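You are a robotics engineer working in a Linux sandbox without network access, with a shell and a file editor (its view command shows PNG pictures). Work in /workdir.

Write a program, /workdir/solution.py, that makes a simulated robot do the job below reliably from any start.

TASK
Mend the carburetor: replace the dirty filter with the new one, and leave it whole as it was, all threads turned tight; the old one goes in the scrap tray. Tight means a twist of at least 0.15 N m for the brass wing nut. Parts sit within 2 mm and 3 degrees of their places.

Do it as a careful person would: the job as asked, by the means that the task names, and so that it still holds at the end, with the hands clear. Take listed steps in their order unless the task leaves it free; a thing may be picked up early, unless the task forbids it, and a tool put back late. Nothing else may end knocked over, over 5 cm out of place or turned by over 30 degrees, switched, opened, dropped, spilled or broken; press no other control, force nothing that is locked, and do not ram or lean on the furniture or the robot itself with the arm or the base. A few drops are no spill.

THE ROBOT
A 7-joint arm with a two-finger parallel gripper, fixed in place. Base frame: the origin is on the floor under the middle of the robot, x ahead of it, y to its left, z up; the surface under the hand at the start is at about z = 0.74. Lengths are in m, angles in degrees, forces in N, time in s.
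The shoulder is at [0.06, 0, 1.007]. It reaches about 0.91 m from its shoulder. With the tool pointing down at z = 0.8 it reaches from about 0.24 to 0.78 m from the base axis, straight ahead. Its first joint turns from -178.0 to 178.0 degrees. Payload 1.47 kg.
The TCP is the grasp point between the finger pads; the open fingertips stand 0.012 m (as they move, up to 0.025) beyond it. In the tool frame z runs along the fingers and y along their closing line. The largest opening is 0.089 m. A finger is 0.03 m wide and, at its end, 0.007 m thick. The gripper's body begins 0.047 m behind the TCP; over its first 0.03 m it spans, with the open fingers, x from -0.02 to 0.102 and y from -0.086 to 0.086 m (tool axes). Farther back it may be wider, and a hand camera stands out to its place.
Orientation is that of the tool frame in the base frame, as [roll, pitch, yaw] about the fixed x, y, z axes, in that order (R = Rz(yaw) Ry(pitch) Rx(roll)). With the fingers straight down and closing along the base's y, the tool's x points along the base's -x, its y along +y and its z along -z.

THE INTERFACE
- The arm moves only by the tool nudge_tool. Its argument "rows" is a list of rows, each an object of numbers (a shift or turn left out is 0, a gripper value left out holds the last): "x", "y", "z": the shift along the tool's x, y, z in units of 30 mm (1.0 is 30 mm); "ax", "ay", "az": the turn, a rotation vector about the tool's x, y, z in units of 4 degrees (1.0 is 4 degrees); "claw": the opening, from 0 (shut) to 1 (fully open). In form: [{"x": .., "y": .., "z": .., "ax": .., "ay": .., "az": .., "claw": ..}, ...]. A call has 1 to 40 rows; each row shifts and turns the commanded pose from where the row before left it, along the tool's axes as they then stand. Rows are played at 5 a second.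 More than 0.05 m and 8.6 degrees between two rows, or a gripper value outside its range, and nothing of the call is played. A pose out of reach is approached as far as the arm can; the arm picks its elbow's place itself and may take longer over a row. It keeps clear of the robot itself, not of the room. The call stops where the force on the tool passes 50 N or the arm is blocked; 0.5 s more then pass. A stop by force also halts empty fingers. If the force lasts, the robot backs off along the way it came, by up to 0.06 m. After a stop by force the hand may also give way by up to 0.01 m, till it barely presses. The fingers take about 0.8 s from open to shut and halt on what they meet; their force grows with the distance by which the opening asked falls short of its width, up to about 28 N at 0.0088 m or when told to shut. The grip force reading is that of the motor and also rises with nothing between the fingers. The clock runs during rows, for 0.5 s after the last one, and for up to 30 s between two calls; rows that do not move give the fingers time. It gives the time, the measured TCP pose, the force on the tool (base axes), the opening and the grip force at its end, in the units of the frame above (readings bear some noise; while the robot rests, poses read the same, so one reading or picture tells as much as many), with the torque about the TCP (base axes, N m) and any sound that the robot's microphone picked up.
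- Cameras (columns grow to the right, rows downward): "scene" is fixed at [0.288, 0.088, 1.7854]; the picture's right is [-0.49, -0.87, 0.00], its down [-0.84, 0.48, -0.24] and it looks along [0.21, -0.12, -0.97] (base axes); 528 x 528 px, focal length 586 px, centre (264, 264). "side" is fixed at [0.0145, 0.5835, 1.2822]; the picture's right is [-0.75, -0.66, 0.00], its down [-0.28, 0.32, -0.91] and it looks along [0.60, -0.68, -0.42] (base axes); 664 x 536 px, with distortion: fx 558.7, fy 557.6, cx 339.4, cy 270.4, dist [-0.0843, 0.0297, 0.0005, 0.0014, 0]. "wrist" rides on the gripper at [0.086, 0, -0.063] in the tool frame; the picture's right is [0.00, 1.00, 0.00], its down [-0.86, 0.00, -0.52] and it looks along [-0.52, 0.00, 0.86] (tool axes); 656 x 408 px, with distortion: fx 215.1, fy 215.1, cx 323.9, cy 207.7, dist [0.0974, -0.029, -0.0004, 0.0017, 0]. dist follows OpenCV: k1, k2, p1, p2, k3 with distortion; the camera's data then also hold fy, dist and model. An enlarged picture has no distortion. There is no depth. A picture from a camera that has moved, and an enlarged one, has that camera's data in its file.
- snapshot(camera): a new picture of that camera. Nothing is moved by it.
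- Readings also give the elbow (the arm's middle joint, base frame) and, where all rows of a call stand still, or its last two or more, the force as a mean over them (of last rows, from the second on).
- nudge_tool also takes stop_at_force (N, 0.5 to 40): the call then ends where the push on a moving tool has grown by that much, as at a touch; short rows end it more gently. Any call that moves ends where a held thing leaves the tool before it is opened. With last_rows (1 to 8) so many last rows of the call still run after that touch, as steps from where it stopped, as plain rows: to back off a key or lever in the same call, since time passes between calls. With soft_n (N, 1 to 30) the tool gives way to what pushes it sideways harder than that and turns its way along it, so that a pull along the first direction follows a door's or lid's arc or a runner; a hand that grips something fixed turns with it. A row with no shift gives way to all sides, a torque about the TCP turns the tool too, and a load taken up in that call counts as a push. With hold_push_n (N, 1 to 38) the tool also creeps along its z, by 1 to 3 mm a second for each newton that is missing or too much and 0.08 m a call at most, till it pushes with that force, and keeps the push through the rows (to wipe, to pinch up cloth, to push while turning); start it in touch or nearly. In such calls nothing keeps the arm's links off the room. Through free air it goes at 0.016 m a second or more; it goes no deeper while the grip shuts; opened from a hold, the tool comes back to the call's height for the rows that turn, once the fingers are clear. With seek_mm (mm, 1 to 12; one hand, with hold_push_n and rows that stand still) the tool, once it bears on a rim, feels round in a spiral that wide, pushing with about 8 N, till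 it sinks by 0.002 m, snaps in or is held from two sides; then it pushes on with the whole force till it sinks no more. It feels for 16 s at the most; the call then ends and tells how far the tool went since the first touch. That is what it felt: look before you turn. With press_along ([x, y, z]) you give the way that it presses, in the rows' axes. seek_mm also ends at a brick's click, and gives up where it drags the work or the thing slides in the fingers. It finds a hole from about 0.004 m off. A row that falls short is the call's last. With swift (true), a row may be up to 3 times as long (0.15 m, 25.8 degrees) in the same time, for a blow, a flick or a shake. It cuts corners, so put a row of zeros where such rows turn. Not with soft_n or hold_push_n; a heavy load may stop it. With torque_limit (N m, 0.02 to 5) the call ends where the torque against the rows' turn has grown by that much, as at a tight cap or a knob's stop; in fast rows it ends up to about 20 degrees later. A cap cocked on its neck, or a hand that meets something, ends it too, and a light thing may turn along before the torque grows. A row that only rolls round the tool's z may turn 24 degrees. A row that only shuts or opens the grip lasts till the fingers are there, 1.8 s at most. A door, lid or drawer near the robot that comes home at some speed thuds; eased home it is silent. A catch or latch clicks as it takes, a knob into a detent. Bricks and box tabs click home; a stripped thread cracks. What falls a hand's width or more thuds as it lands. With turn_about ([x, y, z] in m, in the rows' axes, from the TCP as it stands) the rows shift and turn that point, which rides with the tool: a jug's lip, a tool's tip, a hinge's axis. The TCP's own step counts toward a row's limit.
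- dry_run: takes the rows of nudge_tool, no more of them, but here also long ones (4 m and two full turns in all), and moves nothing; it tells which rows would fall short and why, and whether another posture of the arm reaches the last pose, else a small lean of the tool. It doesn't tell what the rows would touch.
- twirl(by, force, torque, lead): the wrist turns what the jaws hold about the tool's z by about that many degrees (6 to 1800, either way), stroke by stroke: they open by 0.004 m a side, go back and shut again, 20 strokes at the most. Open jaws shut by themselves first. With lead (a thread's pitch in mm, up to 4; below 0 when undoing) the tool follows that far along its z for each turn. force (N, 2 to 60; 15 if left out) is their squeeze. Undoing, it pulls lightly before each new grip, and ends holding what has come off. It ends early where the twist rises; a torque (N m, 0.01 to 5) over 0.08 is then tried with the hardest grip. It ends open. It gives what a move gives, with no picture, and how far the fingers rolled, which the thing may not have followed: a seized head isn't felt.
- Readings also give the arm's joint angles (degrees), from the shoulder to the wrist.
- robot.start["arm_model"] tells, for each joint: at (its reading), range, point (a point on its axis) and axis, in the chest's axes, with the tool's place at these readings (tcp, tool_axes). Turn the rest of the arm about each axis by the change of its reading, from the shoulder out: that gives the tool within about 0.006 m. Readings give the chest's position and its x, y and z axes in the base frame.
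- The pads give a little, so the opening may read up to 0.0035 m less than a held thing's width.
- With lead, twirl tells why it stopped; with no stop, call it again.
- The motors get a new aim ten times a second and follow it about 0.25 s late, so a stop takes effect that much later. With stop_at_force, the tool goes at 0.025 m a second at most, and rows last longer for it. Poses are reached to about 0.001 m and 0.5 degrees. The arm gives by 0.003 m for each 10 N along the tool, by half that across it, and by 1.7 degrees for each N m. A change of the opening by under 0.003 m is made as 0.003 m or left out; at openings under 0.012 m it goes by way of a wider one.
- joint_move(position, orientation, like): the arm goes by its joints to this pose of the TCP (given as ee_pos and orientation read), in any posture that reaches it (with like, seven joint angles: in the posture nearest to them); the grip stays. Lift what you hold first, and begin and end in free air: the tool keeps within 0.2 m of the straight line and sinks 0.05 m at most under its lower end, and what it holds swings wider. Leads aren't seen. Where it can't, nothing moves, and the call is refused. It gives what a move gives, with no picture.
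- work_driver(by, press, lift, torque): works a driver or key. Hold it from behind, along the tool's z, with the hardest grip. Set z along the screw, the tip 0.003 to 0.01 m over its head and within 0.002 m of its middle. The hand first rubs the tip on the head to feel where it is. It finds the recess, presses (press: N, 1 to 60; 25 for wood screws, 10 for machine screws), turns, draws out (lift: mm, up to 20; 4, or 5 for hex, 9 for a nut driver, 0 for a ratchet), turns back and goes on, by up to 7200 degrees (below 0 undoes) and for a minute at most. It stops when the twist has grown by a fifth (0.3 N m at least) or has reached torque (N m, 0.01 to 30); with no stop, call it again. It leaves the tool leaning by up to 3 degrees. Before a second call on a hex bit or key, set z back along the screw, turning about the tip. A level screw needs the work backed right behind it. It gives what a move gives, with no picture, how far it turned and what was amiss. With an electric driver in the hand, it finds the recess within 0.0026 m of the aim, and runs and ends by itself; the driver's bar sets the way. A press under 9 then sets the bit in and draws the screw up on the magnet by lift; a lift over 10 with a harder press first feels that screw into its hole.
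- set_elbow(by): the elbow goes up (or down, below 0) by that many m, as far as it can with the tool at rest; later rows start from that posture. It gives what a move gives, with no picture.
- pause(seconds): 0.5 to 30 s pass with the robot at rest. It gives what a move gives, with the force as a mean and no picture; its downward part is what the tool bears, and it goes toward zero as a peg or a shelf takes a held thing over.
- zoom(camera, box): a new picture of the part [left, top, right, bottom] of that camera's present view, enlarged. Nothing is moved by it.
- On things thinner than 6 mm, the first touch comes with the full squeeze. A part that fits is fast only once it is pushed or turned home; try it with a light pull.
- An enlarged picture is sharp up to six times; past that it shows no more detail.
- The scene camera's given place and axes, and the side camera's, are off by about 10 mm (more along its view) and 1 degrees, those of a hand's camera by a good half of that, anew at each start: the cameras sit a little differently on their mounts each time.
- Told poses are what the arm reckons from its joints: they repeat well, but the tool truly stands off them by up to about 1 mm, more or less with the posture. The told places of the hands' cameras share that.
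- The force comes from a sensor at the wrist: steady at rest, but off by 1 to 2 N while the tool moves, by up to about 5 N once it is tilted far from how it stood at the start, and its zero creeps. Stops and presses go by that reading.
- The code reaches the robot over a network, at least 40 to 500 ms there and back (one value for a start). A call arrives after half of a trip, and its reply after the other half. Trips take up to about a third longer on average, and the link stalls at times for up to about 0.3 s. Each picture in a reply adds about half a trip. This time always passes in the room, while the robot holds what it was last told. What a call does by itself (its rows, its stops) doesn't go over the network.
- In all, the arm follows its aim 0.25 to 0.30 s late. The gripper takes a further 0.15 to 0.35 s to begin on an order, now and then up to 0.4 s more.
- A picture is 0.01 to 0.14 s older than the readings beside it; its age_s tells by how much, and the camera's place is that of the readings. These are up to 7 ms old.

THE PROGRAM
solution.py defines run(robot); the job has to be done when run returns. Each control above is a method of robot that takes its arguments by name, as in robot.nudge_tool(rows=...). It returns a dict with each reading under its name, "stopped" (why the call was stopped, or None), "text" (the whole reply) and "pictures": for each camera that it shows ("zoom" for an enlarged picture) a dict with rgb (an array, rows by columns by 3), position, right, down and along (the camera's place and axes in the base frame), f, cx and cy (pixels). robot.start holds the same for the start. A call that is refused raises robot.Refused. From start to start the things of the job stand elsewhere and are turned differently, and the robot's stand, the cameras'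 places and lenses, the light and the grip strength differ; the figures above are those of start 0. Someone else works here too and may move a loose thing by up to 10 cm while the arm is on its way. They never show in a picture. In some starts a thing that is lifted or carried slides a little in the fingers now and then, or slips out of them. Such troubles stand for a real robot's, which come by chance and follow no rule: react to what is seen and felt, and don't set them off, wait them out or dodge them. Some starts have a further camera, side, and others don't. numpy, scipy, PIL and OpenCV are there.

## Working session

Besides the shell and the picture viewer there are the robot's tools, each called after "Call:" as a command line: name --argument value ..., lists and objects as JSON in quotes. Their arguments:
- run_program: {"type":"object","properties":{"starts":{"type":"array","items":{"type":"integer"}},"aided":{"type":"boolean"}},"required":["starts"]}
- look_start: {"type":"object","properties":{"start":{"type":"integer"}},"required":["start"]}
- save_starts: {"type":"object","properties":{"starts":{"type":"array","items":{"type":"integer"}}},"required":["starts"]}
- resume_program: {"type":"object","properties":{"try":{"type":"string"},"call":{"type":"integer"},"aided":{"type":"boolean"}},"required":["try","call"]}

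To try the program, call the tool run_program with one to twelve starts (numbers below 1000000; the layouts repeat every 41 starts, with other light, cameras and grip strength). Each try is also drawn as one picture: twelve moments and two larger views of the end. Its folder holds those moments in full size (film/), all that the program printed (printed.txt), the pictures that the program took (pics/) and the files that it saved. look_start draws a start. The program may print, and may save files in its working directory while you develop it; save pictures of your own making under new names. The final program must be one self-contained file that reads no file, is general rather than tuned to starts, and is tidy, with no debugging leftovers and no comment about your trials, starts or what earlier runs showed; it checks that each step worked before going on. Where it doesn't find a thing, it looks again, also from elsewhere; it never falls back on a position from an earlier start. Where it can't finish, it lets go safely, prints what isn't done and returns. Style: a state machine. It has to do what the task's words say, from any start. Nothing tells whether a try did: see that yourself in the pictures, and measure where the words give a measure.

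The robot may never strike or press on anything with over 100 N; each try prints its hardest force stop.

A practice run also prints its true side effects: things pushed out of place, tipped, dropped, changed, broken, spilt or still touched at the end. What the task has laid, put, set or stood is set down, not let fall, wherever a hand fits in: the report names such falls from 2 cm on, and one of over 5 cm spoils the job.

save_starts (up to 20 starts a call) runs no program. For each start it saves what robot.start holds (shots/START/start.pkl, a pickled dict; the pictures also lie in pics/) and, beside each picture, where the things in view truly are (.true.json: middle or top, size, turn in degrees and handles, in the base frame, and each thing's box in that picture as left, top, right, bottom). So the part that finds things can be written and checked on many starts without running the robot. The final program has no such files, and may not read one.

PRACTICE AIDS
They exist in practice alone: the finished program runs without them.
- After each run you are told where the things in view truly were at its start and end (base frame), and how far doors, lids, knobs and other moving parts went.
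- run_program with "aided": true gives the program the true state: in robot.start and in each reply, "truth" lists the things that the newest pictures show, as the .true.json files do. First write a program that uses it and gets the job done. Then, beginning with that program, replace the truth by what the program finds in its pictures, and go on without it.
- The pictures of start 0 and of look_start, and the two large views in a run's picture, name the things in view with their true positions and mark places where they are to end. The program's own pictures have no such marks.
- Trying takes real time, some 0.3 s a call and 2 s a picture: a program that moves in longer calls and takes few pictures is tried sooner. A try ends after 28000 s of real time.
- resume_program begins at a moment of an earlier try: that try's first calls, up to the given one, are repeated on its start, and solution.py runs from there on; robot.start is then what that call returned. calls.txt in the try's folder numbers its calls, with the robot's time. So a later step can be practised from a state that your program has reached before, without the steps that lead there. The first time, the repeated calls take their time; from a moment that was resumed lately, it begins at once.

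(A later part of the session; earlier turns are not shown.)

```bash
cd /workdir; cat src/40_arm* src/45_handler*
```

```text
# ----------------------------------------------------------------------- arm

def row_between(before, after):
    step = before.inverse() @ after
    numbers = [*step.p / 0.03, *Rotation.from_matrix(step.R).as_rotvec(degrees=True) / 4]
    return {key: float(n) for key, n in zip(("x", "y", "z", "ax", "ay", "az"), numbers) if abs(n) > 1e-6}


def line(start, target, step, turn_step=8):
    """Poses on the straight way to `target`, rolling the way that the last joint allows."""
    relative = start.R.T @ target.R
    lean = Rotation.from_matrix(swing(UP, relative[:, 2])).as_rotvec()
    roll = bearing((Rotation.from_rotvec(-lean).as_matrix() @ relative)[:, 0])
    if abs(roll) > 10:
        wrist = wrist_angle(start) + wrap(azimuth(target.p) - azimuth(start.p))
        roll = wrap(wrist + roll) - wrist
    count = np.ceil(max(np.linalg.norm(target.p - start.p) / step, 1e-9,
                        np.hypot(np.degrees(np.linalg.norm(lean)), roll) / turn_step))
    return [Pose(start.p + t * (target.p - start.p),
                 start.R @ Rotation.from_rotvec(t * lean).as_matrix() @ turn(UP, t * roll))
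            for t in np.arange(1, count + 1) / count]


class Arm:
    """Cartesian moves, the gripper and the wrist camera. `aim` is the commanded pose."""

    def __init__(self, robot):
        self.robot, self.still = robot, False
        self.rest()
        self.aim = self.pose
        self.mount, self.tint = Pose(), 0.0
        self.lens = View(robot.snapshot(camera="wrist")["pictures"]["wrist"])
        self.eye = self.pose.inverse() @ self.lens.told

    def note(self, reading, still=False):
        self.still = still
        turned = Rotation.from_euler("xyz", reading["orientation"], degrees=True)
        self.pose = Pose(reading["ee_pos"], turned.as_matrix())
        self.width = reading["width"]
        self.joints = np.array(reading["joint angles"])
        self.force = np.array(reading["contact_force"])
        self.torque = np.array(reading["wrist_torque"])

    def rest(self):
        """Let the arm come to a standstill after a move."""
        if not self.still:
            self.note(self.robot.pause(seconds=0.5), still=True)

    def jump(self, target, like):
        angles = Rotation.from_matrix(target.R).as_euler("xyz", degrees=True)
        self.note(self.robot.joint_move(position=target.p.tolist(), orientation=angles.tolist(),
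                                        like=[float(angle) for angle in like]))
        self.aim = target if self.pose.near(target, 0.003, 1.5) else self.pose

    def unwind(self):
        """Go to a plain posture, high up, with the last joint in the middle of its range."""
        self.jump(hand_down([0.45, 0, 1.15], 0), [0, 0, 0, 90, 0, 90, 0])

    def square_up(self):
        """The elbow drifts sideways as the wrist rolls; in free air, bring it back by steps."""
        for _ in range(4):
            if abs(self.joints[2]) < 25 or lean_of(self.aim) > 35:
                break
            plain = self.joints * [0, 1, 0, 1, 0, 1, 0]
            plain[[0, 6]] = azimuth(self.aim.p), wrist_angle(self.aim)
            self.jump(self.aim, self.joints + (plain - self.joints) * min(1, 40 / abs(self.joints[2])))

    def play(self, rows, **options):
        """Play rows; true if a touch or a twist that was asked for ended them."""
        reading = self.robot.nudge_tool(rows=rows, **options)
        self.note(reading)
        stopped = reading["stopped"]
        if "out of reach" in reading["text"] or (stopped and "asked" not in stopped):
            self.aim = self.pose
            raise Setback((stopped or "a pose is out of reach").split(";")[0])
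        return bool(stopped)

    def follow(self, poses, **options):
        """Go through the poses; true if the stop that `options` ask for came first."""
        for first in range(0, len(poses), 40):
            way = [self.aim] + poses[first:first + 40]
            if self.play([row_between(*pair) or {"x": 0.0} for pair in zip(way, way[1:])], **options):
                self.aim = self.pose
                if "stop_at_force" in options:
                    along = unit(way[-1].p - way[0].p)
                    self.aim = Pose(way[0].p + along * (along @ (self.pose.p - way[0].p)), way[0].R)
                return True
            self.aim = way[-1] if self.pose.near(way[-1], 0.004, 2.5) else self.pose
        return False

    def move(self, target, step=0.03):
        for _ in range(3):
            if self.aim.near(target, 1e-5, 0.01):
                return
            self.follow(line(self.aim, target, step))
        if not self.aim.near(target, 1e-5, 0.01):
            raise Setback("the arm does not get to its aim")

    def feel(self, shift, force, step=0.002):
        """Shift the tool slowly; true if it met that force on the way."""
        return self.follow(line(self.aim, self.aim.shifted(shift), step), stop_at_force=force)

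    def screw(self, axis, angle, step, pitch=0.0, **options):
        """Turn the tool anticlockwise about the upright line through `axis`, rising with `pitch`."""
        pivot, poses = Pose(flat(axis)), []
        for part in np.linspace(0, angle, int(np.ceil(abs(angle) / step)) + 1)[1:]:
            poses.append(pivot @ Pose(UP * pitch * part / 360, turn(UP, part)) @ pivot.inverse() @ self.aim)
        return self.follow(poses, **options)

    def roll(self, angle):
        """Turn the tool briskly about its own axis, anticlockwise as seen from above."""
        count = int(np.ceil(abs(angle) / 24))
        self.aim = self.aim @ Pose(R=turn(UP, -angle))
        self.play([{"az": -angle / count / 4}] * count)

    def can_follow(self, targets):
        way = [self.aim]
        for target in targets:
            way += line(way[-1], target, 0.15, 25)
        rows = [row_between(*pair) or {"x": 0.0} for pair in zip(way, way[1:])]
        return len(rows) <= 40 and "would fall short" not in self.robot.dry_run(rows=rows)

    def settle(self):
        """In free air, take out what the arm stands off its aim."""
        target = self.aim
        for _ in range(3):
            self.rest()
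            if self.pose.near(target, 0.0005, 0.25):
                break
            twist = Rotation.from_matrix(self.pose.R @ target.R.T).as_rotvec()
            self.aim = target.twisted(0.6 * np.concatenate([self.pose.p - target.p, twist]))
            self.move(target)

    def open(self, width):
        self.play([{"claw": float(np.clip(width / FULL_OPENING, 0, 1))}])

    def vantage(self, point, height, heading):
        """The tool pose from which the camera looks straight down on `point`."""
        R = hand_down(point, heading).R
        R = swing(R @ self.eye.axis, -UP) @ R
        return within_reach(Pose(point + UP * height - R @ self.eye.p, R))

    def look(self, point=None, radius=None):
        """A picture from the wrist: all of it, or enlarged to `radius` round `point`."""
        self.rest()
        if point is None:
            picture = self.robot.snapshot(camera="wrist")["pictures"]["wrist"]
        else:
            lens = self.lens
            local = (self.pose @ self.eye @ self.mount).inverse().apply(point)
            half = np.clip(lens.focal[1] * radius / local[2] / lens.size[1], 0.085, 0.5) * lens.size
            middle = np.clip(local[:2] / local[2] * lens.focal + lens.centre, half, lens.size - half)
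            box = [int(round(v)) for v in (*(middle - half), *(middle + half))]
            picture = self.robot.zoom(camera="wrist", box=box)["pictures"]["zoom"]
        return View(picture, self.mount, [(self.pose, *box) for box in finger_boxes(self.width)], self.tint)


# ------------------------------------------------------------------ handling

class Handler:
    """Finds, picks and puts parts. `grip` is the held part's pose in the tool frame."""

    HOVER = 0.06

    def __init__(self, arm, bench):
        self.arm, self.bench = arm, bench
        self.held = self.grip = None
        self.lost_at, self.misses = bench.seat.p, 0

    # Moving about

    def raised(self, tool):
        """The pose, lifted until the hand and what it holds can pass over the carburetor."""
        points = list(hand_points(round(self.arm.width, 3)))
        if self.held:
            points.append(self.grip.apply(self.held.corners))
        lowest = tool.apply(np.vstack(points))[:, 2].min()
        return within_reach(tool.shifted(UP * max(0, self.bench.seat.p[2] + 0.047 - lowest)))

    def route(self, target):
        start = self.arm.aim
        if start.near(at_level(target, start), 0.02, 12):
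            return [target]
        way = [self.raised(start)]
        way += [self.raised(plumbed(end)) for end in (start, target) if lean_of(end) > 35]
        return way + [self.raised(target), target]

    def travel(self, target):
        *above, target = self.route(target)
        for pose in above:
            self.arm.move(pose)
            self.arm.square_up()
        self.arm.move(target, 0.02 if target.p[2] < self.arm.aim.p[2] - 0.005 else 0.03)

    def best(self, options, hover, skip=None):
        """Of the grips, the cheapest one that the hand can get to with room to spare."""
        ranked = []
        for option in options:
            tool, above = option.tool, hover(option.tool)
            wrist = wrist_angle(tool)
            if in_reach(tool) and in_reach(above) and abs(wrist) < 155 and lean_of(tool) < 76:
                effort = (abs(wrist) + abs(wrist - wrist_angle(self.arm.aim))) / 500
                ranked.append((option.cost + effort + lean_of(tool) / 60, option, above))
        ranked.sort(key=lambda entry: entry[0])
        chosen, least = None, np.inf
        for cost, option, above in ranked:
            if cost > least:
                break
            way = [option.tool, above] + line(above, self.raised(above), 0.04)
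            gap = min(self.bench.clearance(pose, option.opening, skip) for pose in way)
            cost += 50 * max(0, 0.025 - gap)
            if gap > 0.006 and cost < least and (lean_of(above) < 35 or self.arm.can_follow(self.route(above))):
                chosen, least = option, cost
        if chosen is None:
            raise Setback("there is no room for the hand")
        return chosen

    # Finding

    def close_up(self, part, point):
        """Bring the camera near the point, with a clear line of sight."""
        for height in np.arange(0.08 if part is NUT else 0.12, 0.3, 0.04):
            for side in np.roll([0, -60, 60, -120, 120], -self.misses):
                tool = within_reach(hand_down(point + UP * height, azimuth(point) + side))
                sight = np.linspace(point + UP * 0.015, tool.apply(self.arm.eye.p), 30)
                way = [tool] + line(tool, self.raised(tool), 0.04)
                if (self.bench.distance(sight, part).min() > 0.003
                        and min(self.bench.clearance(pose, self.arm.width) for pose in way) > 0.015):
                    return self.travel(tool)
        return self.travel(self.arm.vantage(point, 0.4, azimuth(point)))

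    def sight(self, part, guess):
        """The part's pose, if a picture from here shows it about where it is guessed."""
        if part is NUT:
            return self.sight_nut(self.arm.look(guess.apply(NUT.MIDDLE), 0.032), guess)
        view = self.arm.look(guess.p, 0.095)
        guesses = [guess.shifted(UP * dz) for dz in (0, -0.006, 0.006)]
        pose, support = search(part, guesses, view, 0.02, 0.002, [0.006] * 3 + [0.1, 0.1, 0])
        return pose if support > SURE and shows_colour(part, pose, view) else None

    def sight_nut(self, view, guess):
        """One picture may fit several poses; those in which the nut would stay are preferred."""
        bench = self.bench
        groups, patch = [([guess], 0.08, 0.05)], np.zeros(view.size[::-1], bool)
        if np.linalg.norm(guess.p - bench.seat.p) < 0.04:
            groups.append(([Pose(bench.seat.p + UP * height, turn(UP, yaw)) for yaw in range(0, 180, 4)
                            for height in np.linspace(NUT_SEAT, STUD_TOP, 4)], 0.08, 0.05))
        spots = brass_spots(view, np.linalg.norm(guess.p - view.camera.p))
        if spots:
            centre, patch = max(spots, key=lambda spot: spot[1].sum())
            stable, leaning = nut_poses(view, centre, patch, bench.hit(view.camera.p, view.ray(centre), NUT)[2])
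            groups += [(stable, 0.05, 0.05), (leaning, 0, 0.2)]
        best, most = None, 0
        for guesses, bonus, lean in groups:
            pose, support = search(NUT, guesses, view, 0.0015, 0.0005, [0.003] * 3 + [lean, lean, 0.1], keep=4)
            if support > SURE and (support > 0.5 or overlap(pose, view, patch) > 0.4) and support + bonus > most:
                best, most = bench.supported(pose, view.camera.p), support + bonus
        return best

    def leads(self, part, spot):
        """Likely poses of the part round `spot`, from a picture taken high above it."""
        bench = self.bench
        if part is NUT:
            view = self.arm.look(spot, 0.22)
            points = [bench.hit(view.camera.p, view.ray(centre), NUT)
                      for centre, _ in brass_spots(view, view.camera.p[2] - bench.height)]
            points = [p for p in points if bench.in_bounds(p) and not any(
                other.distance(pose.inverse().apply(p)) < 0.002 and p[2] < pose.p[2] - 0.003
                for other, pose in bench.parts.items() if other in (NEW, DIRTY))]
            yield from map(Pose, sorted(points, key=lambda p: np.linalg.norm(p - spot))[:3])
            return
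        view = self.arm.look()
        ground, top = at_height(spot, bench.height), bench.seat.shifted(UP * -0.003 * (part is not COVER))
        leans = [turn(level(a), tilt) for tilt in (14, 26, 37, 47, 57, 68, 79, 90)
                 for a in np.linspace(0, 360, 8 + tilt // 5, False)]

        def free(points):
            return bench.in_bounds(points) & (bench.distance(points, part) > 0.004)

        for guesses, reach, allowed in (
                ([part.resting(np.eye(3), ground + UP * 0.002)], 0.4, free),
                ([Pose(top.p + UP * dz, R) for dz in (0, 0.012, 0.024) for R in [np.eye(3)] + leans[:23]], 0.06, None),
                ([part.resting(R, ground) for R in leans], 0.2, free)):
            pose, support = search(part, guesses, view, reach, 0.005, [0.015] * 3 + [0.2, 0.2, 0], allowed, 5)
            if support > 0.4 and shows_colour(part, pose, view):
                yield pose

    def locate(self, part):
        """Find the part: close to where it was last, else from places all round the job."""
        bench = self.bench
        last = bench.parts.get(part)
        pose = None
        if last:
            if not (np.linalg.norm(flat(self.arm.aim.p - last.p)) < 0.07 and lean_of(self.arm.aim) < 25
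                    and 0.03 < self.arm.aim.p[2] - last.p[2] < 0.15):
                self.close_up(part, last.p)
            pose = self.sight(part, last)
        bench.parts[part] = pose or self.hunt(part, last.p if last else self.lost_at)
        return bench.parts[part]

    def hunt(self, part, first):
        bench = self.bench
        bench.parts.pop(part, None)
        first = at_height(first, bench.height)
        ahead = azimuth(bench.seat.p)
        around = [at_height(bench.seat.p, bench.height) + radius * level(ahead + angle)
                  for radius, angle in ((0.22, 180), (0.25, 100), (0.25, -100), (0.12, 40), (0.12, -40))]
        for spot in [first] + sorted(around, key=lambda p: np.linalg.norm(p - first)):
            tool = self.arm.vantage(spot, 0.42, azimuth(spot))
            self.travel(tool)
            for lead in self.leads(part, spot):
                self.close_up(part, lead.p)
                pose = self.sight(part, lead)
                self.misses = 0 if pose else self.misses + 1
                if pose:
                    return pose
        raise Setback(f"the {part.name} is nowhere to be seen")

    # Taking and putting

    def line_of_sight(self):
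        """The way from the camera to the held nut, in the tool frame. Along it a picture tells little."""
        return unit(self.grip.apply(NUT.MIDDLE) - (self.arm.eye @ self.arm.mount).p)

    def gauge_nut(self, point, heading):
        """Feel how far the held nut stands out of the fingers by touching down on `point`."""
        gap, ray = self.lower(point, heading, 0, 0.012), self.line_of_sight()
        self.grip = self.grip.shifted(ray * gap / ray[2])
        self.arm.move(self.arm.aim.shifted(UP * 0.032))

    def measure_grip(self):
        """See where the held part sits in the fingers now; a poor picture changes nothing."""
        part, arm = self.held, self.arm
        arm.rest()
        if arm.width < 0.005:
            raise Setback(f"the {part.name} is not in the hand")
        expected = arm.pose @ self.grip
        if part is NUT:
            view = arm.look(expected.apply(NUT.MIDDLE) + arm.pose.axis * 0.002, 0.024)
            guesses = [Pose(expected.p + arm.pose.axis * slide, turn(arm.pose.axis, spin) @ expected.R)
                       for slide in (0, 0.004, 0.008) for spin in range(-15, 16, 5)]
            pose, support = search(part, guesses, view, 0.006, 0.0005, [0.002] * 3 + [0.05, 0.05, 0.1],
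                                   lambda points: np.abs(arm.pose.inverse().apply(points)[:, 1]) < 0.0015, 8)
        else:
            view = arm.look(expected.p, 0.085) if part is COVER else arm.look()
            guesses = [expected.shifted(arm.pose.axis * slide) for slide in np.arange(-0.009, 0.025, 0.003)]
            pose, support = search(part, guesses, view, 0.012, 0.0012, [0.004] * 3 + [0.05, 0.05, 0])
        if support < SURE:
            return
        grip = arm.pose.inverse() @ pose
        if part is NUT:
            moved, ray = grip.p - self.grip.p, self.line_of_sight()
            if np.linalg.norm(np.cross(moved, ray)) < 0.0012:
                grip = grip.shifted(-ray * (moved @ ray))
        self.grip = Pose(grip.p, swing(grip.axis, -UP) @ grip.R) if lean_of(grip) < 2 else grip

    def pick(self, part):
        arm, bench = self.arm, self.bench
        pose, fresh = bench.parts.get(part) or self.locate(part), False
        for _ in range(5):
            if pose.tilt < (8 if part is NUT else 2.5):
                pose = Pose(pose.p, swing(pose.axis, UP) @ pose.R)
            grip = self.best(nut_grips(pose) if part is NUT else ring_grips(part, pose),
                             lambda tool: backed(tool, self.HOVER), part)
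            hover = backed(grip.tool, self.HOVER)
            if fresh and arm.aim.near(hover, 0.01, 17):
                break
            arm.open(grip.opening)
            self.travel(hover)
            pose, fresh = self.sight(part, pose), True
            if pose is None:
                pose, fresh = self.hunt(part, grip.tool.p), False
            bench.parts[part] = pose
        else:
            raise Setback(f"the {part.name} does not stay where it was seen")
        if part is NUT and bench.nut_on_stud():
            raise Setback("the wing nut is on its stud")
        arm.move(hover)
        arm.settle()
        to_floor = part is NUT and pose.tilt > 20
        touched = arm.feel(grip.tool.axis * (self.HOVER - 0.008), 5, 0.004)
        touched = touched or arm.feel(grip.tool.axis * (0.008 + 0.003 * to_floor), 3, 0.001)
        if touched:
            short = (grip.tool.p - arm.pose.p) @ grip.tool.axis
            if short > 0.004:
                raise Setback(f"the fingers met something on the way to the {part.name}")
            arm.move(backed(arm.aim, 0.0008))
        arm.open(0)
        if abs(arm.width - grip.width) > 0.006:
            raise Setback(f"the fingers missed the {part.name}")
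        self.take(part)

    def take(self, part):
        """Count the part as held and lift it clear."""
        arm, bench = self.arm, self.bench
        pose = bench.parts[part]
        self.held, self.grip = part, arm.pose.inverse() @ pose
        del bench.parts[part]
        self.measure_grip()
        covered = 0.085 + np.abs(part.corners[:, 0]).max() - bench.off_axis(pose.p)
        under = covered > 0 and pose.p[2] < bench.seat.p[2] - 0.06
        start = arm.aim
        for shift in [UP * 0.005, unit(flat(pose.p - bench.seat.p)) * covered] * int(under) + [UP * 0.03]:
            if arm.feel(shift, 18, 0.004):
                arm.feel(start.p - arm.aim.p, 8)
                self.release()
                raise Setback(f"the {part.name} is stuck")

    def holding_at(self, point, heading, slack=0):
        """The tool pose that stands the held part on `point`, upright within `slack` degrees."""
        R = hand_down(point, heading).R
        axis = R @ self.grip.axis
        about = np.cross(axis if lean_of(self.grip) < 150 else R[:, 0], UP)
        R = turn(about, max(0, angle_between(axis, UP) - slack)) @ R
        return self.held.resting(R @ self.grip.R, point) @ self.grip.inverse()

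    def choose_stance(self, points, rise):
        """Where, with which heading and how nearly upright the held part can be put."""
        askew = lean_of(self.grip)
        slacks = (0,) if askew < 10 else (0, 10, 20, 30, 45, 60, 90) if askew < 135 else (140,)
        stances = {}
        for rank, point in enumerate(points):
            for heading in range(0, 360, 15):
                for slack in slacks:
                    cost = 0.1 * rank + slack / 20 + (slack > 30) * 3
                    option = Grip(self.holding_at(point, heading, slack), self.arm.width + 0.02, None, cost)
                    stances[option] = point, heading, slack
        return stances[self.best(stances, lambda tool: tool.shifted(UP * rise))]

    def lower(self, point, heading, slack, rise):
        """Bring the held part down on `point` until it touches; how far above it that is."""
        arm = self.arm
        self.travel(self.holding_at(point + UP * rise, heading, slack))
        if lean_of(arm.aim) < 35:
            arm.settle()
            self.measure_grip()
            arm.move(self.holding_at(point + UP * rise, heading, slack))
            arm.settle()
        touched = rise > 0.012 and arm.feel(UP * (0.012 - rise), 4, 0.004)
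        if not (touched or arm.feel(UP * -0.022, 3, 0.001)):
            raise Setback(f"the {self.held.name} meets nothing where it is to stand")
        return (arm.pose @ self.grip).apply(self.held.corners)[:, 2].min() - point[2]

    def release(self):
        arm = self.arm
        if self.held:
            self.bench.parts[self.held] = arm.pose @ self.grip
        self.held = None
        arm.open(arm.width + 0.016)
        arm.feel(-arm.aim.axis * 0.025, 15, 0.005)
        arm.move(within_reach(arm.aim.shifted(UP * 0.04)))

    def park(self):
        """Stand the held part on a free place of the bench."""
        spots = self.bench.spots(self.held)
        if not len(spots):
            raise Setback("there is no free place on the bench")
        choice = spots[:1] if lean_of(self.grip) < 10 else spots[:60:10]
        point, heading, slack = self.choose_stance(choice, self.HOVER)
        if self.lower(point, heading, slack, self.HOVER) > 0.012:
            self.bench.rule_out(point)
            raise Setback("something lies on the place that was chosen")
        self.release()

    def recover(self):
        """After a setback: note what is still held and draw the hand back."""
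        arm = self.arm
        arm.rest()
        if self.held and arm.width < 0.005:
            self.held, self.lost_at = None, (arm.pose @ self.grip).p
        if self.held:
            arm.feel(UP * 0.02, 18, 0.004)
        else:
            self.release()
        arm.rest()
        arm.aim = arm.pose
```

```bash
cd /workdir; cat src/50_job*; cat debug.py; cat ed.py; cat dev.py
```

```text
# ------------------------------------------------------------- state machine

class Job:
    """Each state is a method that returns the name of the next one."""

    STEPS = {"find_carburetor": "finding the carburetor",
             "map_bench": "finding the tray and the new filter",
             "unscrew": "undoing the wing nut",
             "park_nut": "putting the wing nut aside",
             "park_cover": "taking the cover off",
             "scrap_dirty": "putting the dirty filter in the scrap tray",
             "fit_filter": "fitting the new filter",
             "fit_cover": "putting the cover back",
             "start_nut": "starting the wing nut on its stud",
             "tighten": "tightening the wing nut",
             "inspect": "the final check"}
    VISITS = 10
    TIGHT = 0.26

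    def __init__(self, robot):
        self.robot, self.arm = robot, Arm(robot)
        self.bench = self.hands = None
        self.visits = Counter()
        self.set_down = set()
        self.twist = 0.0

    def run(self):
        state, trouble = "find_carburetor", "it did not hold"
        while state:
            self.visits[state] += 1
            if self.visits[state] > self.VISITS:
                return self.give_up(state, trouble)
            try:
                state = getattr(self, state)()
            except (Setback, self.robot.Refused) as setback:
                trouble = str(setback)
                print(f"While {self.STEPS[state]}: {trouble}")
                self.attempt(self.hands.recover if self.hands else self.arm.unwind)
        self.attempt(self.withdraw)
        print(f"Done: the new filter is in and the wing nut is tight ({self.twist:.2f} N m).")

    def attempt(self, action):
        try:
            action()
        except (Setback, self.robot.Refused) as setback:
            print(f"Also: {setback}")

    def withdraw(self):
        self.arm.move(self.hands.raised(self.arm.aim))
        self.hands.travel(hand_down(at_height(0.45 * level(azimuth(self.arm.aim.p)), 1.1), azimuth(self.arm.aim.p)))

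    def give_up(self, state, trouble):
        if self.hands:
            for _ in range(3):
                if self.hands.held:
                    self.attempt(self.hands.park)
            self.attempt(self.withdraw)
        steps = list(self.STEPS)
        print(f"Stopped: {trouble}. Not done:", "; ".join(self.STEPS[s] for s in steps[steps.index(state):]))

    # Getting to know the place

    def find_carburetor(self):
        """Find the air cleaner, calibrate the camera on it and feel how high it is."""
        arm = self.arm
        arm.unwind()
        arm.mount, arm.tint = Pose(), 0.0
        arm.open(FULL_OPENING)
        side = (0, -35, 35)[(self.visits["find_carburetor"] - 1) % 3]
        spot = at_height(0.52 * level(side), 0.74)
        arm.move(arm.vantage(spot, 0.54, side))
        view = arm.look()
        height, width = view.rgb.shape[:2]
        arm.tint = view.tint = np.median(view.hue()[height // 4:height * 3 // 5, width // 5:-width // 5], (0, 1))
        guesses = [Pose(spot + UP * (COVER_ABOVE_BENCH + dz)) for dz in (0, -0.015, 0.015)]
        rough, support = search(CLEANER, guesses, view, 0.5, 0.004, [0.01] * 3 + [0] * 3)
        if support < 0.25:
            raise Setback("the air cleaner is not in the picture")
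        arm.move(arm.vantage(rough.p, 0.32, azimuth(rough.p)))
        rough, support = search(CLEANER, [rough.shifted(UP * dz) for dz in (0, -0.01, 0.01, -0.02, 0.02)],
                                arm.look(rough.p, 0.12), 0.03, 0.003, [0.01] * 3 + [0] * 3)
        if support < SURE:
            raise Setback("what was seen is not the air cleaner")

        views, ahead = [], azimuth(rough.p)
        for above, side, inward, sideways in ((0.115, 0, 0.03, 0.04), (0.115, -60, 0.02, -0.04), (0.115, -135, 0, 0),
                                              (0.075, -90, 0, 0), (0.075, 0, 0, 0), (0.075, 90, 0, 0), (0.115, 135, 0, 0)):
            point = rough.p + UP * above - inward * level(ahead) + sideways * level(ahead + 90)
            arm.move(within_reach(hand_down(point, ahead + side)))
            views.append(arm.look(rough.p, 0.095))
        arm.mount, seat = calibrate(views, rough)

        arm.move(hand_down(seat.p + UP * 0.09 - 0.05 * level(ahead), ahead + 90))
        arm.open(0)
        if arm.feel(UP * -0.048, 4, 0.004) or not arm.feel(UP * -0.035, 3, 0.001):
            raise Setback("the cover is not at the height at which it was seen")
        error = UP * (arm.pose.p[2] - tip_reach(0) - seat.p[2])
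        arm.mount = arm.mount.shifted((arm.pose @ arm.eye).R.T @ error)
        arm.move(arm.aim.shifted(UP * 0.08))
        self.bench = Bench(seat.shifted(error))
        self.hands = Handler(arm, self.bench)
        return "map_bench"

    def map_bench(self):
        arm, bench = self.arm, self.bench
        ahead = azimuth(bench.seat.p) + (0, -30, 30)[(self.visits["map_bench"] - 1) % 3]
        spot = at_height(bench.seat.p - 0.14 * level(ahead), bench.height)
        self.hands.travel(arm.vantage(spot, 0.56, azimuth(spot)))
        arm.open(FULL_OPENING)
        view = arm.look()
        bench.chart(view)
        if not bench.find_tray(view):
            raise Setback("the scrap tray is not in the picture")
        pose, support = search(NEW, [NEW.resting(np.eye(3), spot)], view, 0.6, 0.004, [0.005] * 3 + [0] * 3)
        bench.parts[NEW] = pose if support > SURE else self.hands.hunt(NEW, spot)
        return "unscrew"

    # The thread

    def grip_on_stud(self, first, last):
        """Take the nut on the stud with the hand turned between these sides; false if it is not there."""
        arm, bench = self.arm, self.bench
        nut = self.hands.locate(NUT)
        if not bench.nut_on_stud():
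            return False
        ahead, middle = azimuth(bench.seat.p), (first + last) / 2
        heading = ahead + middle + wrap(bearing(nut.R[:, 0]) - ahead - middle, 180)
        tool = hand_down(at_height(bench.seat.p, self.gripping_height(nut.p[2])), heading)
        arm.open(0.05)
        self.hands.travel(tool.shifted(UP * 0.035))
        arm.settle()
        if arm.feel(UP * -0.035, 5, 0.004):
            raise Setback("the fingers met something on the way to the wing nut")
        self.shut_on_nut()
        return True

    def gripping_height(self, base):
        return max(base, self.bench.seat.p[2] + NUT_SEAT) + 0.0015 + tip_reach(0.0127)

    def shut_on_nut(self):
        self.arm.settle()
        self.arm.open(0)
        if not 0.009 < self.arm.width < 0.019:
            raise Setback("the fingers missed the wing nut")

    def regrip(self, angle, base):
        """Let go, roll back by half a turn and take the nut again, whose base is at this height."""
        arm, seat = self.arm, self.bench.seat
        arm.open(0.05)
        arm.roll(angle)
        arm.move(hand_down(at_height(seat.p, self.gripping_height(base)), bearing(arm.aim.R[:, 0])))
        self.shut_on_nut()

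    def thread_holds(self):
        """Pull lightly; if the nut comes along it is left lifted."""
        start = self.arm.aim
        held = self.arm.feel(UP * 0.004, 4, 0.001)
        if held:
            self.arm.move(start)
        return held

    def unscrew(self):
        arm, bench = self.arm, self.bench
        if self.hands.held or not self.grip_on_stud(-110, 70):
            return "park_nut"
        base = max(bench.parts[NUT].p[2], bench.seat.p[2] + NUT_SEAT)
        arm.screw(bench.seat.p, 30, 3)
        for _ in range(30):
            angle = 110 + wrist_angle(arm.aim)
            arm.screw(bench.seat.p, angle, 8, PITCH)
            base += PITCH * angle / 360
            if base > bench.seat.p[2] + NUT_SEAT + 0.003 and not self.thread_holds():
                bench.parts[NUT] = arm.pose @ Pose(UP * (tip_reach(0.0127) + 0.0015), turn([1, 0, 0], 180))
                self.hands.take(NUT)
                return "park_nut"
            self.regrip(-180, min(base, bench.seat.p[2] + STUD_TOP))
        raise Setback("the wing nut does not come off")

    def start_nut(self):
        arm, bench, hands = self.arm, self.bench, self.hands
        if self.in_place(NUT, bench.nut_on_stud):
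            return "tighten"
        if lean_of(hands.grip) > 8 or arm.width > 0.02:
            hands.park()
            return "start_nut"
        ahead = azimuth(bench.seat.p)
        hands.gauge_nut(bench.seat.p - 0.05 * level(ahead), ahead + 140)
        if abs(hands.lower(bench.seat.p + UP * (STUD_TOP - 0.0015), ahead + 140, 0, 0.01)) > 0.003:
            raise Setback("the wing nut does not meet the stud")
        arm.move(arm.aim.shifted(UP * -0.001))
        axis = (arm.aim @ hands.grip).p
        if arm.screw(axis, -250, 6, PITCH, torque_limit=0.1):
            arm.screw(axis, 60, 6, PITCH)
            raise Setback("the wing nut binds on the stud")
        arm.move(arm.aim.shifted(UP * 0.0007))
        if not self.thread_holds():
            raise Setback("the thread has not caught")
        hands.release()
        return "tighten"

    def tighten(self):
        arm, bench = self.arm, self.bench
        if not self.grip_on_stud(-70, 110):
            return "start_nut"
        base = bench.parts[NUT].p[2]
        for _ in range(30):
            angle, idle = wrist_angle(arm.aim) - 110, arm.torque[2]
            slow = base < bench.seat.p[2] + NUT_SEAT + 0.002
            if arm.screw(bench.seat.p, angle, 4 if slow else 8, PITCH * (not slow), torque_limit=0.08):
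                break
            base += PITCH * angle / 360
            self.regrip(180, base)
        else:
            raise Setback("the wing nut does not get tight")
        for _ in range(20):
            arm.screw(bench.seat.p, -2, 2)
            self.twist = arm.torque[2] - idle
            if self.twist > self.TIGHT:
                break
        self.hands.release()
        if self.twist <= self.TIGHT:
            return "tighten"
        self.hands.locate(NUT)
        if not bench.sits(NUT, NUT_SEAT, 0.0025, 0.002, 4):
            print("The wing nut is tight but not down on the cover.")
            return "unscrew"
        return "inspect"

    # Moving the parts

    def in_place(self, part, test):
        """Look whether the part is as `test` wants it; if not, have it in the hand."""
        if self.hands.held is not part:
            self.hands.locate(part)
            if test():
                return True
            self.hands.pick(part)
        return False

    def park_nut(self):
        bench = self.bench
        if self.in_place(NUT, lambda: bench.nut_on_stud() or bench.stands_free(NUT)):
            return "unscrew" if bench.nut_on_stud() else "park_cover"
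        self.hands.park()
        return "park_nut"

    def park_cover(self):
        if self.in_place(COVER, lambda: self.bench.stands_free(COVER)):
            return "scrap_dirty"
        self.hands.park()
        return "park_cover"

    def scrap_dirty(self):
        arm, bench, hands = self.arm, self.bench, self.hands
        if self.in_place(DIRTY, lambda: DIRTY in self.set_down and bench.lies_in_tray(DIRTY)):
            return "fit_filter"
        self.set_down.discard(DIRTY)
        for _ in range(3):
            tray = bench.tray
            point, heading, slack = hands.choose_stance([tray.p + UP * TRAY_FLOOR], hands.HOVER)
            hands.travel(hands.holding_at(point + UP * 0.11, heading, slack))
            bench.find_tray(arm.look())
            if np.linalg.norm(bench.tray.p - tray.p) < 0.01:
                break
        if hands.lower(point, heading, slack, hands.HOVER) > 0.012:
            raise Setback("the dirty filter does not go into the tray")
        hands.release()
        self.set_down.add(DIRTY)
        return "scrap_dirty"

    def seat(self, point, rise, play):
        """Lower the held part home on the carburetor, feeling round for its seat."""
        arm, hands = self.arm, self.hands
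        _, heading, _ = hands.choose_stance([point], rise)
        for offset in [np.zeros(3)] + [0.0012 * level(a) for a in (0, 180, 90, 270)]:
            if hands.lower(point + offset, heading, 0, rise) < play:
                return hands.release()
        raise Setback(f"the {hands.held.name} does not go home")

    def fit_filter(self):
        if self.in_place(NEW, lambda: self.bench.sits(NEW, FILTER_SEAT, 0.0025)):
            return "fit_cover"
        self.seat(self.bench.seat.p + UP * (FILTER_SEAT - 0.045), 0.035, 0.003)
        return "fit_filter"

    def fit_cover(self):
        if self.in_place(COVER, lambda: self.bench.sits(COVER, 0, 0.002)):
            return "start_nut"
        self.seat(self.bench.seat.p + UP * -0.007, 0.04, 0.002)
        return "fit_cover"

    def inspect(self):
        bench = self.bench
        self.hands.close_up(DIRTY, bench.tray.p)
        bench.find_tray(self.arm.look())
        self.hands.locate(DIRTY)
        if not bench.lies_in_tray(DIRTY):
            return "scrap_dirty"
        return None


def run(robot):
    Job(robot).run()


# ---- development hooks (not part of the final program)
import pickle, time as _time, traceback
np.set_printoptions(precision=1,suppress=True,linewidth=200)
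_LOG=open('log.txt','w'); _T={'truth':None,'t':0,'n':0,'calls':0}
def log(*a): print('%3d %4.0f'%(_T['calls'],_T['t']),*a,file=_LOG,flush=True)
_NAMES={'wing nut':('brass wing nut',0.0085),'cover':('air cleaner cover',0.003),'air cleaner':('air cleaner cover',0.003),'dirty filter':('dirty filter',-0.0225),'new filter':('new filter',-0.0225)}
def _err(part,pose):
    if pose is None: return 'None'
    s='%s tilt %.1f yaw %.0f'%(pose.p*1000,pose.tilt,bearing(pose.R[:,0]))
    for o in _T['truth'] or []:
        if o['name']==_NAMES[part.name][0]: s+=' | err %s ttilt %s'%((pose.apply(UP*_NAMES[part.name][1])-o['centre'])*1000,o['tilt'])
    return s
class _Robot:
    def __init__(s,r): s.r=r; s.Refused=r.Refused; s.start=r.start
    def __getattr__(s,k):
        f=getattr(s.r,k)
        def g(**kw):
            q=f(**kw); _T['calls']+=1; _T['t']=q.get('t',_T['t'])
            if k in('zoom','snapshot'): _T['truth']=q.get('truth')
            _T['q']=q
            if 'heard' in q: log('   heard',q['heard'])
            if q.get('stopped'): log('   stop',q['stopped'][15:50],np.array(q['ee_pos'])*1000,'F',q['contact_force'],'T',q['wrist_torque'][2])
            return q
        return g
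_search=search
def search(shape,guesses,view,reach,step,sway,allowed=None,keep=3):
    t=_time.time(); r=_search(shape,guesses,view,reach,step,sway,allowed,keep)
    if shape is NUT and reach<0.002: return r
    if shape is not CLEANER or r[1]<0.45: log('  search',shape.name,len(guesses),reach,'sup %.2f'%r[1],_err(shape,r[0]),'(%.1fs)'%(_time.time()-t))
    return r
def _wrap(cls,name,fmt=None):
    f=getattr(cls,name)
    def g(self,*a,**k):
        if fmt is None: log(name.upper() if cls is Job else ' '+name,*[getattr(x,'name','') for x in a])
        try: r=f(self,*a,**k)
        except Setback as e:
            if cls is Job and name in Job.STEPS: log('!! SETBACK',e)
            raise
        if fmt: log(' '+name,fmt(self,a,r))
        return r
    setattr(cls,name,g)
for _n in Job.STEPS: _wrap(Job,_n)
for _n in ('pick','hunt','park','recover'): _wrap(Handler,_n)
_wrap(Handler,'lower',lambda s,a,r:'%s head %.0f slack %d -> %.1f mm F %s'%(a[0]*1000,a[1],a[2],r*1000,s.arm.force))
_wrap(Handler,'measure_grip',lambda s,a,r:'%s lean %.1f w %.1f'%(s.grip.p*1000,lean_of(s.grip),s.arm.width*1000))
_overlap=overlap
def overlap(pose,view,patch):
    r=_overlap(pose,view,patch)
    return r
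_wrap(Handler,'sight_nut',lambda s,a,r:_err(NUT,r))
_wrap(Arm,'jump',lambda s,a,r:'%s off %.1f'%(s.joints,np.linalg.norm(s.pose.p-a[0].p)*1000))
_wrap(Bench,'find_tray',lambda s,a,r:'%s %s'%(r,s.tray and (s.tray.p*1000,round(bearing(s.tray.R[:,0])))))
_look=Arm.look
def _l(self,*a):
    v=_look(self,*a); _T['n']+=1
    pickle.dump(dict(v=v.__dict__|{'told':(v.told.p,v.told.R),'camera':(v.camera.p,v.camera.R),'fingers':None},pos=self.pose.p,R=self.pose.R,w=self.width,truth=_T['truth']),open('v%03d.pkl'%_T['calls'],'wb'))
    return v
Arm.look=_l
_run=run
def run(robot):
    j=Job(_Robot(robot))
    try: j.run()
    except Exception: log(traceback.format_exc()); print(traceback.format_exc()[-600:])
    if j.bench: log('seat',j.bench.seat.p*1000,'mount',j.arm.mount.p*1000,'twist',j.twist)
_follow=Arm.follow
def _f(self,poses,**o):
    try: return _follow(self,poses,**o)
    except Setback as e:
        if 'reach' in str(e): log('  SHORT aim',poses[-1].p*1000,'head %.0f lean %.0f'%(bearing(poses[-1].R[:,0]),lean_of(poses[-1])),'at',self.pose.p*1000,'head %.0f'%bearing(self.pose.R[:,0]),_T['q']['text'][:900])
        raise
Arm.follow=_f
_JL=open('joints.txt','w')
_note=Arm.note
def _n2(self,r,still=False):
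    _note(self,r,still); print(_T['calls'],np.array(r['ee_pos'])*1000,'head %.0f'%bearing(self.pose.R[:,0]),np.array(r['joint angles']),np.array(r['elbow'])*1000,file=_JL,flush=True)
Arm.note=_n2
def sub(f,a,b,n=1):
    s=open(f).read(); assert s.count(a)>=1,(f,a); open(f,'w').write(s.replace(a,b) if n==0 else s.replace(a,b,n))
G='src/10_geometry.py'; S='src/20_shapes.py'; HD='src/25_hand.py'; V='src/30_view.py'; B='src/35_bench.py'; A='src/40_arm.py'; H='src/45_handler.py'; J='src/50_job.py'
import glob,pickle,sys,time
for f in sorted(glob.glob('/workdir/src/[0-4]*.py')): exec(compile(open(f).read(),f,'exec'))
np.set_printoptions(precision=2,suppress=True,linewidth=200)
def load(f): return pickle.load(open(f,'rb'))
def tru(d,name):
    for o in d['truth'] or []:
        if o['name']==name: return o
def overlay(shape,pose,view,img=None,s=2,col=(0,255,0)):
    img=cv2.resize(view.rgb,None,fx=s,fy=s,interpolation=cv2.INTER_CUBIC) if img is None else img
    _,uv,_=model_edges(shape,pose,view)
    for u in uv: cv2.circle(img,tuple(np.round((u+0.5)*s-0.5).astype(int)),1,col,-1)
    return img
def sheet(imgs,cols,out='view/m.png'):
    H=max(i.shape[0] for i in imgs);W=max(i.shape[1] for i in imgs)
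    m=np.zeros((H*((len(imgs)+cols-1)//cols),W*cols,3),np.uint8)
    for k,i in enumerate(imgs): m[k//cols*H:k//cols*H+i.shape[0],k%cols*W:k%cols*W+i.shape[1]]=i
    cv2.imwrite(out,m[...,::-1])
def mountstr(m): return '%s mm %s deg'%(m.p*1000,np.degrees(Rotation.from_matrix(m.R).as_rotvec()))
M=pickle.load(open('/workdir/mounts.pkl','rb'))
def getview(f):
    d=load(f); m=M[f.rsplit('/',1)[0]]; tool=Pose(d['pos'],d['R'])
    return View(d['p'],Pose(*m[:2]),[(tool,a,b) for a,b in finger_boxes(d['w'])]),d,tool
def koff(f):
    r=f.rsplit('/',1)[0]; c=tru(load(sorted(glob.glob(r+'/*_cal.pkl'))[0]),'air cleaner cover')['centre']
    return flat(M[r][2]-c)
def rv(f):
    """a view saved by debug.py"""
    d=load(f); v=View.__new__(View); v.__dict__.update(d['v']); v.told=Pose(*v.told); v.camera=Pose(*v.camera); tool=Pose(d['pos'],d['R'])
    v.fingers=[(tool,a,b) for a,b in finger_boxes(d['w'])]; v._slopes=None
    return v,d,tool
def truenut(d):
    o=tru(d,'brass wing nut'); return o
```

```bash
cd /workdir; grep -n -B45 -A25 "SETBACK" runs/023_start13/log.txt | cut -c1-200 | head -120
```

```text
3- 35   52    stop 22: the force on the tool changed b [542.6 109.4 907.6] F [-0.2, 0.0, 0.9] T 0.0
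4- 36   53 MAP_BENCH
5- 40   59  find_tray True (array([ 590.9, -139.7,  740.5]), 0)
6- 40   59   search new filter 1 0.6 sup 0.73 [525.2 313.  782.2] tilt 0.0 yaw 0 | err [ 1.2 -4.  -2.3] ttilt 0 (0.2s)
7- 40   59 UNSCREW
8- 42   64  jump [14.9 14.  -2.3 97.8  0.4 68.3 -0.1] off 0.6
9- 44   65  sight_nut [590.9 120.2 896.5] tilt 1.0 yaw 90 | err [1.  0.4 0. ] ttilt 0
10-100  168    stop 5: the force on the tool changed by [590.1 121.  925.8] F [-1.5, -0.2, 0.0] T -0.01
11-107  183    stop 5: the force on the tool changed by [589.8 121.5 926.1] F [-0.1, 0.3, 0.1] T 0.01
12-114  197    stop 5: the force on the tool changed by [589.7 121.5 927.3] F [0.2, 0.8, 0.6] T 0.01
13-126  216    stop 5: the force on the tool changed by [589.6 121.8 927.3] F [-2.2, 2.1, 0.4] T -0.03
14-133  231    stop 5: the force on the tool changed by [589.3 121.6 927.7] F [-2.3, 2.0, 0.4] T -0.03
15-145  251    stop 4: the force on the tool changed by [589.9 121.2 928.4] F [-0.9, 0.5, 0.1] T 0.0
16-159  270   search wing nut 21 0.006 sup 0.51 [592.6 120.4 905.2] tilt 0.9 yaw 110 | err [ 1.5  0.3 -0.3] ttilt 1 (0.3s)
17-159  270  measure_grip [-1.6  0.7 26.6] lean 0.0 w 12.8
18-160  273 PARK_NUT
19-160  273  park
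20-170  285   search wing nut 21 0.006 sup 0.58 [371.2 140.4 800.3] tilt 0.6 yaw 17 | err [-0.8 -0.5 -1.2] ttilt 1 (0.3s)
21-170  285  measure_grip [-1.1  0.1 27.1] lean 0.0 w 12.8
22-179  299    stop 16: the force on the tool changed b [371.9 141.  766. ] F [-0.2, -0.1, 0.4] T 0.0
23-179  299  lower [370.9 140.3 740.5] head 30 slack 0 -> -1.6 mm F [-0.2 -0.1  0.4]
24-182  303 PARK_NUT
25-184  304  sight_nut [372.6 139.8 740.6] tilt 0.8 yaw 18 | err [ 0.7 -0.1  0.1] ttilt 0
26-184  304 PARK_COVER
27-188  311   search cover 3 0.02 sup 0.66 [590.8 119.1 884.6] tilt 0.2 yaw -0 | err [ 0.8 -0.9  1.6] ttilt 0 (0.1s)
28-188  311  pick cover
29-192  316   search cover 3 0.02 sup 0.61 [590.7 120.4 883.4] tilt 0.1 yaw 0 | err [0.7 0.4 0.4] ttilt 0 (0.1s)
30-204  332   search cover 12 0.012 sup 0.54 [591.  120.1 883.5] tilt 0.1 yaw 0 | err [1.  0.1 0.5] ttilt 0 (0.2s)
31-204  332  measure_grip [ 0.3  0.5 26.5] lean 0.0 w 41.6
32-205  334  park
33-210  341   search cover 12 0.012 sup 0.61 [390.8 -39.6 807.2] tilt 0.2 yaw -15 | err [ 0.8 -0.6  0.2] ttilt 0 (0.2s)
34-210  341  measure_grip [ 0.1  0.3 26.8] lean 0.0 w 41.6
35-218  354    stop 15: the force on the tool changed b [391.7 -39.7 773.8] F [0.0, -0.1, -1.3] T -0.01
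36-218  354  lower [390.9 -39.7 740.5] head 0 slack 0 -> -0.7 mm F [ 0.  -0.1 -1.3]
37-221  358 PARK_COVER
38-223  359   search cover 3 0.02 sup 0.60 [391.4 -40.6 747.7] tilt 0.1 yaw -15 | err [ 0.4 -0.6  0.7] ttilt 0 (0.1s)
39-223  359 SCRAP_DIRTY
40-227  365   search dirty filter 3 0.02 sup 0.49 [590.9 119.  881.9] tilt 0.9 yaw 0 | err [ 0.6 -0.9  1.4] ttilt 0 (0.1s)
41-227  365  pick dirty filter
42-232  371   search dirty filter 3 0.02 sup 0.54 [591.  120.8 879.8] tilt 0.5 yaw -0 | err [ 0.9  0.7 -0.7] ttilt 0 (0.1s)
43-238  376   search dirty filter 3 0.02 sup 0.54 [590.5 120.2 879.5] tilt 0.4 yaw 0 | err [ 0.4  0.3 -1. ] ttilt 0 (0.1s)
44-242  381  jump [ 19.6  14.9  -0.5 100.4   0.   64.7   4.2] off 0.1
45-245  383   search dirty filter 3 0.02 sup 0.51 [591.2 120.8 880.3] tilt 0.1 yaw 0 | err [ 1.1  0.8 -0.2] ttilt 0 (0.1s)
46-251  388   search dirty filter 3 0.02 sup 0.56 [590.3 120.1 879.6] tilt 0.4 yaw 0 | err [ 0.2  0.2 -0.9] ttilt 0 (0.1s)
47-257  395   search dirty filter 3 0.02 sup 0.54 [590.5 120.3 879.5] tilt 0.6 yaw -0 | err [ 0.4  0.1 -1. ] ttilt 0 (0.1s)
48:257  395 !! SETBACK the dirty filter does not stay where it was seen
49-257  395  recover
50-261  401 SCRAP_DIRTY
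51-262  401   search dirty filter 3 0.02 sup 0.59 [591.7 120.4 880.8] tilt 0.5 yaw 0 | err [1.6 0.5 0.3] ttilt 0 (0.1s)
52-262  401  pick dirty filter
53-266  405   search dirty filter 3 0.02 sup 0.53 [590.6 120.5 879.6] tilt 0.7 yaw 0 | err [ 0.4  0.2 -0.9] ttilt 0 (0.1s)
54-275  418   search dirty filter 12 0.012 sup 0.47 [591.5 120.6 879.9] tilt 0.5 yaw 0 | err [ 0.7  0.6 -0.6] ttilt 0 (0.3s)
55-275  418  measure_grip [ 0.9 60.7 -0.3] lean 0.0 w 18.4
56-281  427  find_tray True (array([ 590.9, -139.7,  740.5]), 0)
57-284  430   search dirty filter 12 0.012 sup 0.46 [ 590.9 -139.8  849.5] tilt 0.2 yaw -60 | err [-0.2  0.3 -1. ] ttilt 0 (0.3s)
58-284  430  measure_grip [ 0.6 61.   0.1] lean 0.0 w 18.4
59-288  440    stop 17: the force on the tool changed b [634.6 -96.4 788.5] F [-0.4, -0.4, 0.6] T 0.0
60-288  440  lower [ 590.9 -139.7  744.5] head 315 slack 0 -> -1.2 mm F [-0.4 -0.4  0.6]
61-291  444 SCRAP_DIRTY
62-293  445   search dirty filter 3 0.02 sup 0.53 [ 591.8 -139.9  788.6] tilt 0.4 yaw -60 | err [0.7 0.3 0.1] ttilt 0 (0.1s)
63-293  445 FIT_FILTER
64-298  453   search new filter 3 0.02 sup 0.65 [524.4 316.9 784.9] tilt 0.1 yaw -0 | err [ 0.4 -0.1  0.4] ttilt 0 (0.1s)
65-298  453  pick new filter
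66-304  460   search new filter 3 0.02 sup 0.62 [524.4 317.4 785.1] tilt 0.2 yaw -0 | err [0.4 0.5 0.6] ttilt 0 (0.1s)
67-311  471   search new filter 12 0.012 sup 0.59 [524.5 317.4 785. ] tilt 0.1 yaw 0 | err [ 0.5  0.4 -0.5] ttilt 0 (0.3s)
68-311  471  measure_grip [-0.1 60.5  0.2] lean 0.0 w 20.0
69-323  486   search new filter 12 0.012 sup 0.56 [589.7 119.9 908.1] tilt 0.3 yaw -30 | err [ 0.8  0.  -0.4] ttilt 0 (0.3s)
70-323  486  measure_grip [-0.8 60.6  7.6] lean 0.0 w 18.8
71-329  496    stop 14: the force on the tool changed b [575.9 179.3 889.3] F [-0.1, -0.5, -0.9] T -0.01
72-329  496  lower [590.9 120.3 835.5] head 15 slack 0 -> 0.9 mm F [-0.1 -0.5 -0.9]
73-332  500 FIT_FILTER
```

```bash
cd /workdir; for s in 17 18 8 10; do echo == $s; sed -n '/TIGHTEN/,$p' runs/023_start$s/log.txt | cut -c1-170 | tail -16; done; tail -30 runs/023_start17/calls.txt | cut -c1-200
```

```text
== 17
435  614 TIGHTEN
437  615  sight_nut [639.4  19.5 901.2] tilt 0.3 yaw 83 | err [-0.5 -0.5 -0.3] ttilt 0
439  620  jump [  4.4  20.8  -3.   85.7   1.2  73.7 109.5] off 0.6
549  833    stop 37: the torque grew by the amount a [639.7  20.2 922.5] F [0.1, 1.6, 1.1] T -0.07
568  849  sight_nut [639.6  19.5 896.2] tilt 0.0 yaw 100 | err [-0.4 -0.5 -0.3] ttilt 0
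568  849 INSPECT
572  855  find_tray True (array([ 639.4, -240.5,  740.2]), 0)
573  855   search dirty filter 3 0.02 sup 0.44 [ 639.7 -237.4  788.7] tilt 0.3 yaw -45 | err [-0.4 -1.3  0.2] ttilt 0 (0.1s)
575  860 seat [639.4  19.5 883.2] mount [-4.2  0.5 12.9] twist 0.37
== 18
437  754 TIGHTEN
439  756  sight_nut [591.1 121.2 901.8] tilt 0.5 yaw 98 | err [1.1 1.2 0.3] ttilt 0
441  761  jump [ 14.3  13.4  -1.7  95.9   0.2  70.6 109.6] off 0.2
540  985    stop 38: the torque grew by the amount a [590.5 120.8 922.3] F [-1.5, 0.2, 0.0] T -0.04
563 1011  sight_nut [591.1 121.2 896. ] tilt 0.4 yaw 98 | err [1.  1.3 0.5] ttilt 0
563 1011 INSPECT
567 1019  find_tray True (array([ 591. , -138.7,  740.7]), 0)
568 1019   search dirty filter 3 0.02 sup 0.44 [ 593.4 -134.6  788.7] tilt 1.0 yaw -60 | err [1.4 0.8 0.2] ttilt 0 (0.1s)
570 1024 seat [591.  121.3 883.7] mount [-1.2  3.7 -2. ] twist 0.37
== 8
434  643 TIGHTEN
436  644  sight_nut [639.5 120.7 901.7] tilt 0.8 yaw 72 | err [-0.4  0.8  0.2] ttilt 0
438  648  jump [ 12.6  23.7  -1.1  81.4   0.5  74.8 109.9] off 0.3
549  861    stop 3: the torque grew by the amount as [640.3 119.7 923.5] F [0.6, 0.2, 0.4] T -0.06
564  874  sight_nut [639.7 120.6 896.5] tilt 0.3 yaw 95 | err [-0.3  0.6  0. ] ttilt 0
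564  874 INSPECT
568  882  find_tray True (array([ 639.5, -139.3,  740.4]), 0)
569  882   search dirty filter 3 0.02 sup 0.58 [ 640.1 -135.6  788.7] tilt 0.5 yaw -61 | err [-0.9  0.6  0.2] ttilt 0 (0.1s)
571  887 seat [639.5 120.7 883.4] mount [-0.3  0.6  7.6] twist 0.27
== 10
410  683 TIGHTEN
412  684  sight_nut [590.2 -31.2 901.2] tilt 0.3 yaw 55 | err [ 0.2 -1.2 -0.3] ttilt 0
414  689  jump [  0.9  10.5  -4.9  99.4   1.1  70.2 109.4] off 0.7
525  920    stop 5: the torque grew by the amount as [590.5 -29.3 922.3] F [0.1, 0.8, 0.6] T -0.04
537  932  sight_nut [590.1 -31.2 896.4] tilt 1.0 yaw 71 | err [-0.  -1.3 -0.1] ttilt 0
537  932 INSPECT
541  941  find_tray True (array([ 590.1, -291.1,  740.4]), 0)
542  941   search dirty filter 3 0.02 sup 0.51 [ 590.5 -287.5  788.8] tilt 0.3 yaw -46 | err [-0.6 -1.5  0.3] ttilt 0 (0.1s)
544  947 seat [590.1 -31.1 883.4] mount [4.  1.9 7.3] twist 0.28
546 821.6 s nudge_tool
547 822.6 s pause
548 824.0 s nudge_tool
549 832.8 s nudge_tool
550 833.6 s nudge_tool
551 834.3 s nudge_tool
552 835.2 s nudge_tool
553 836.0 s nudge_tool
554 836.8 s nudge_tool
555 837.6 s nudge_tool
556 838.4 s nudge_tool
557 839.2 s nudge_tool
558 839.9 s nudge_tool
559 840.9 s nudge_tool
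560 841.7 s nudge_tool
561 842.5 s nudge_tool
562 843.3 s nudge_tool
563 844.1 s nudge_tool
564 845.4 s nudge_tool
565 847.0 s nudge_tool
566 848.0 s nudge_tool
567 849.0 s pause
568 849.1 s zoom
569 852.8 s nudge_tool
570 854.3 s nudge_tool
571 855.4 s pause
572 855.5 s snapshot
573 856.2 s zoom
574 857.8 s nudge_tool
575 860.5 s nudge_tool
```

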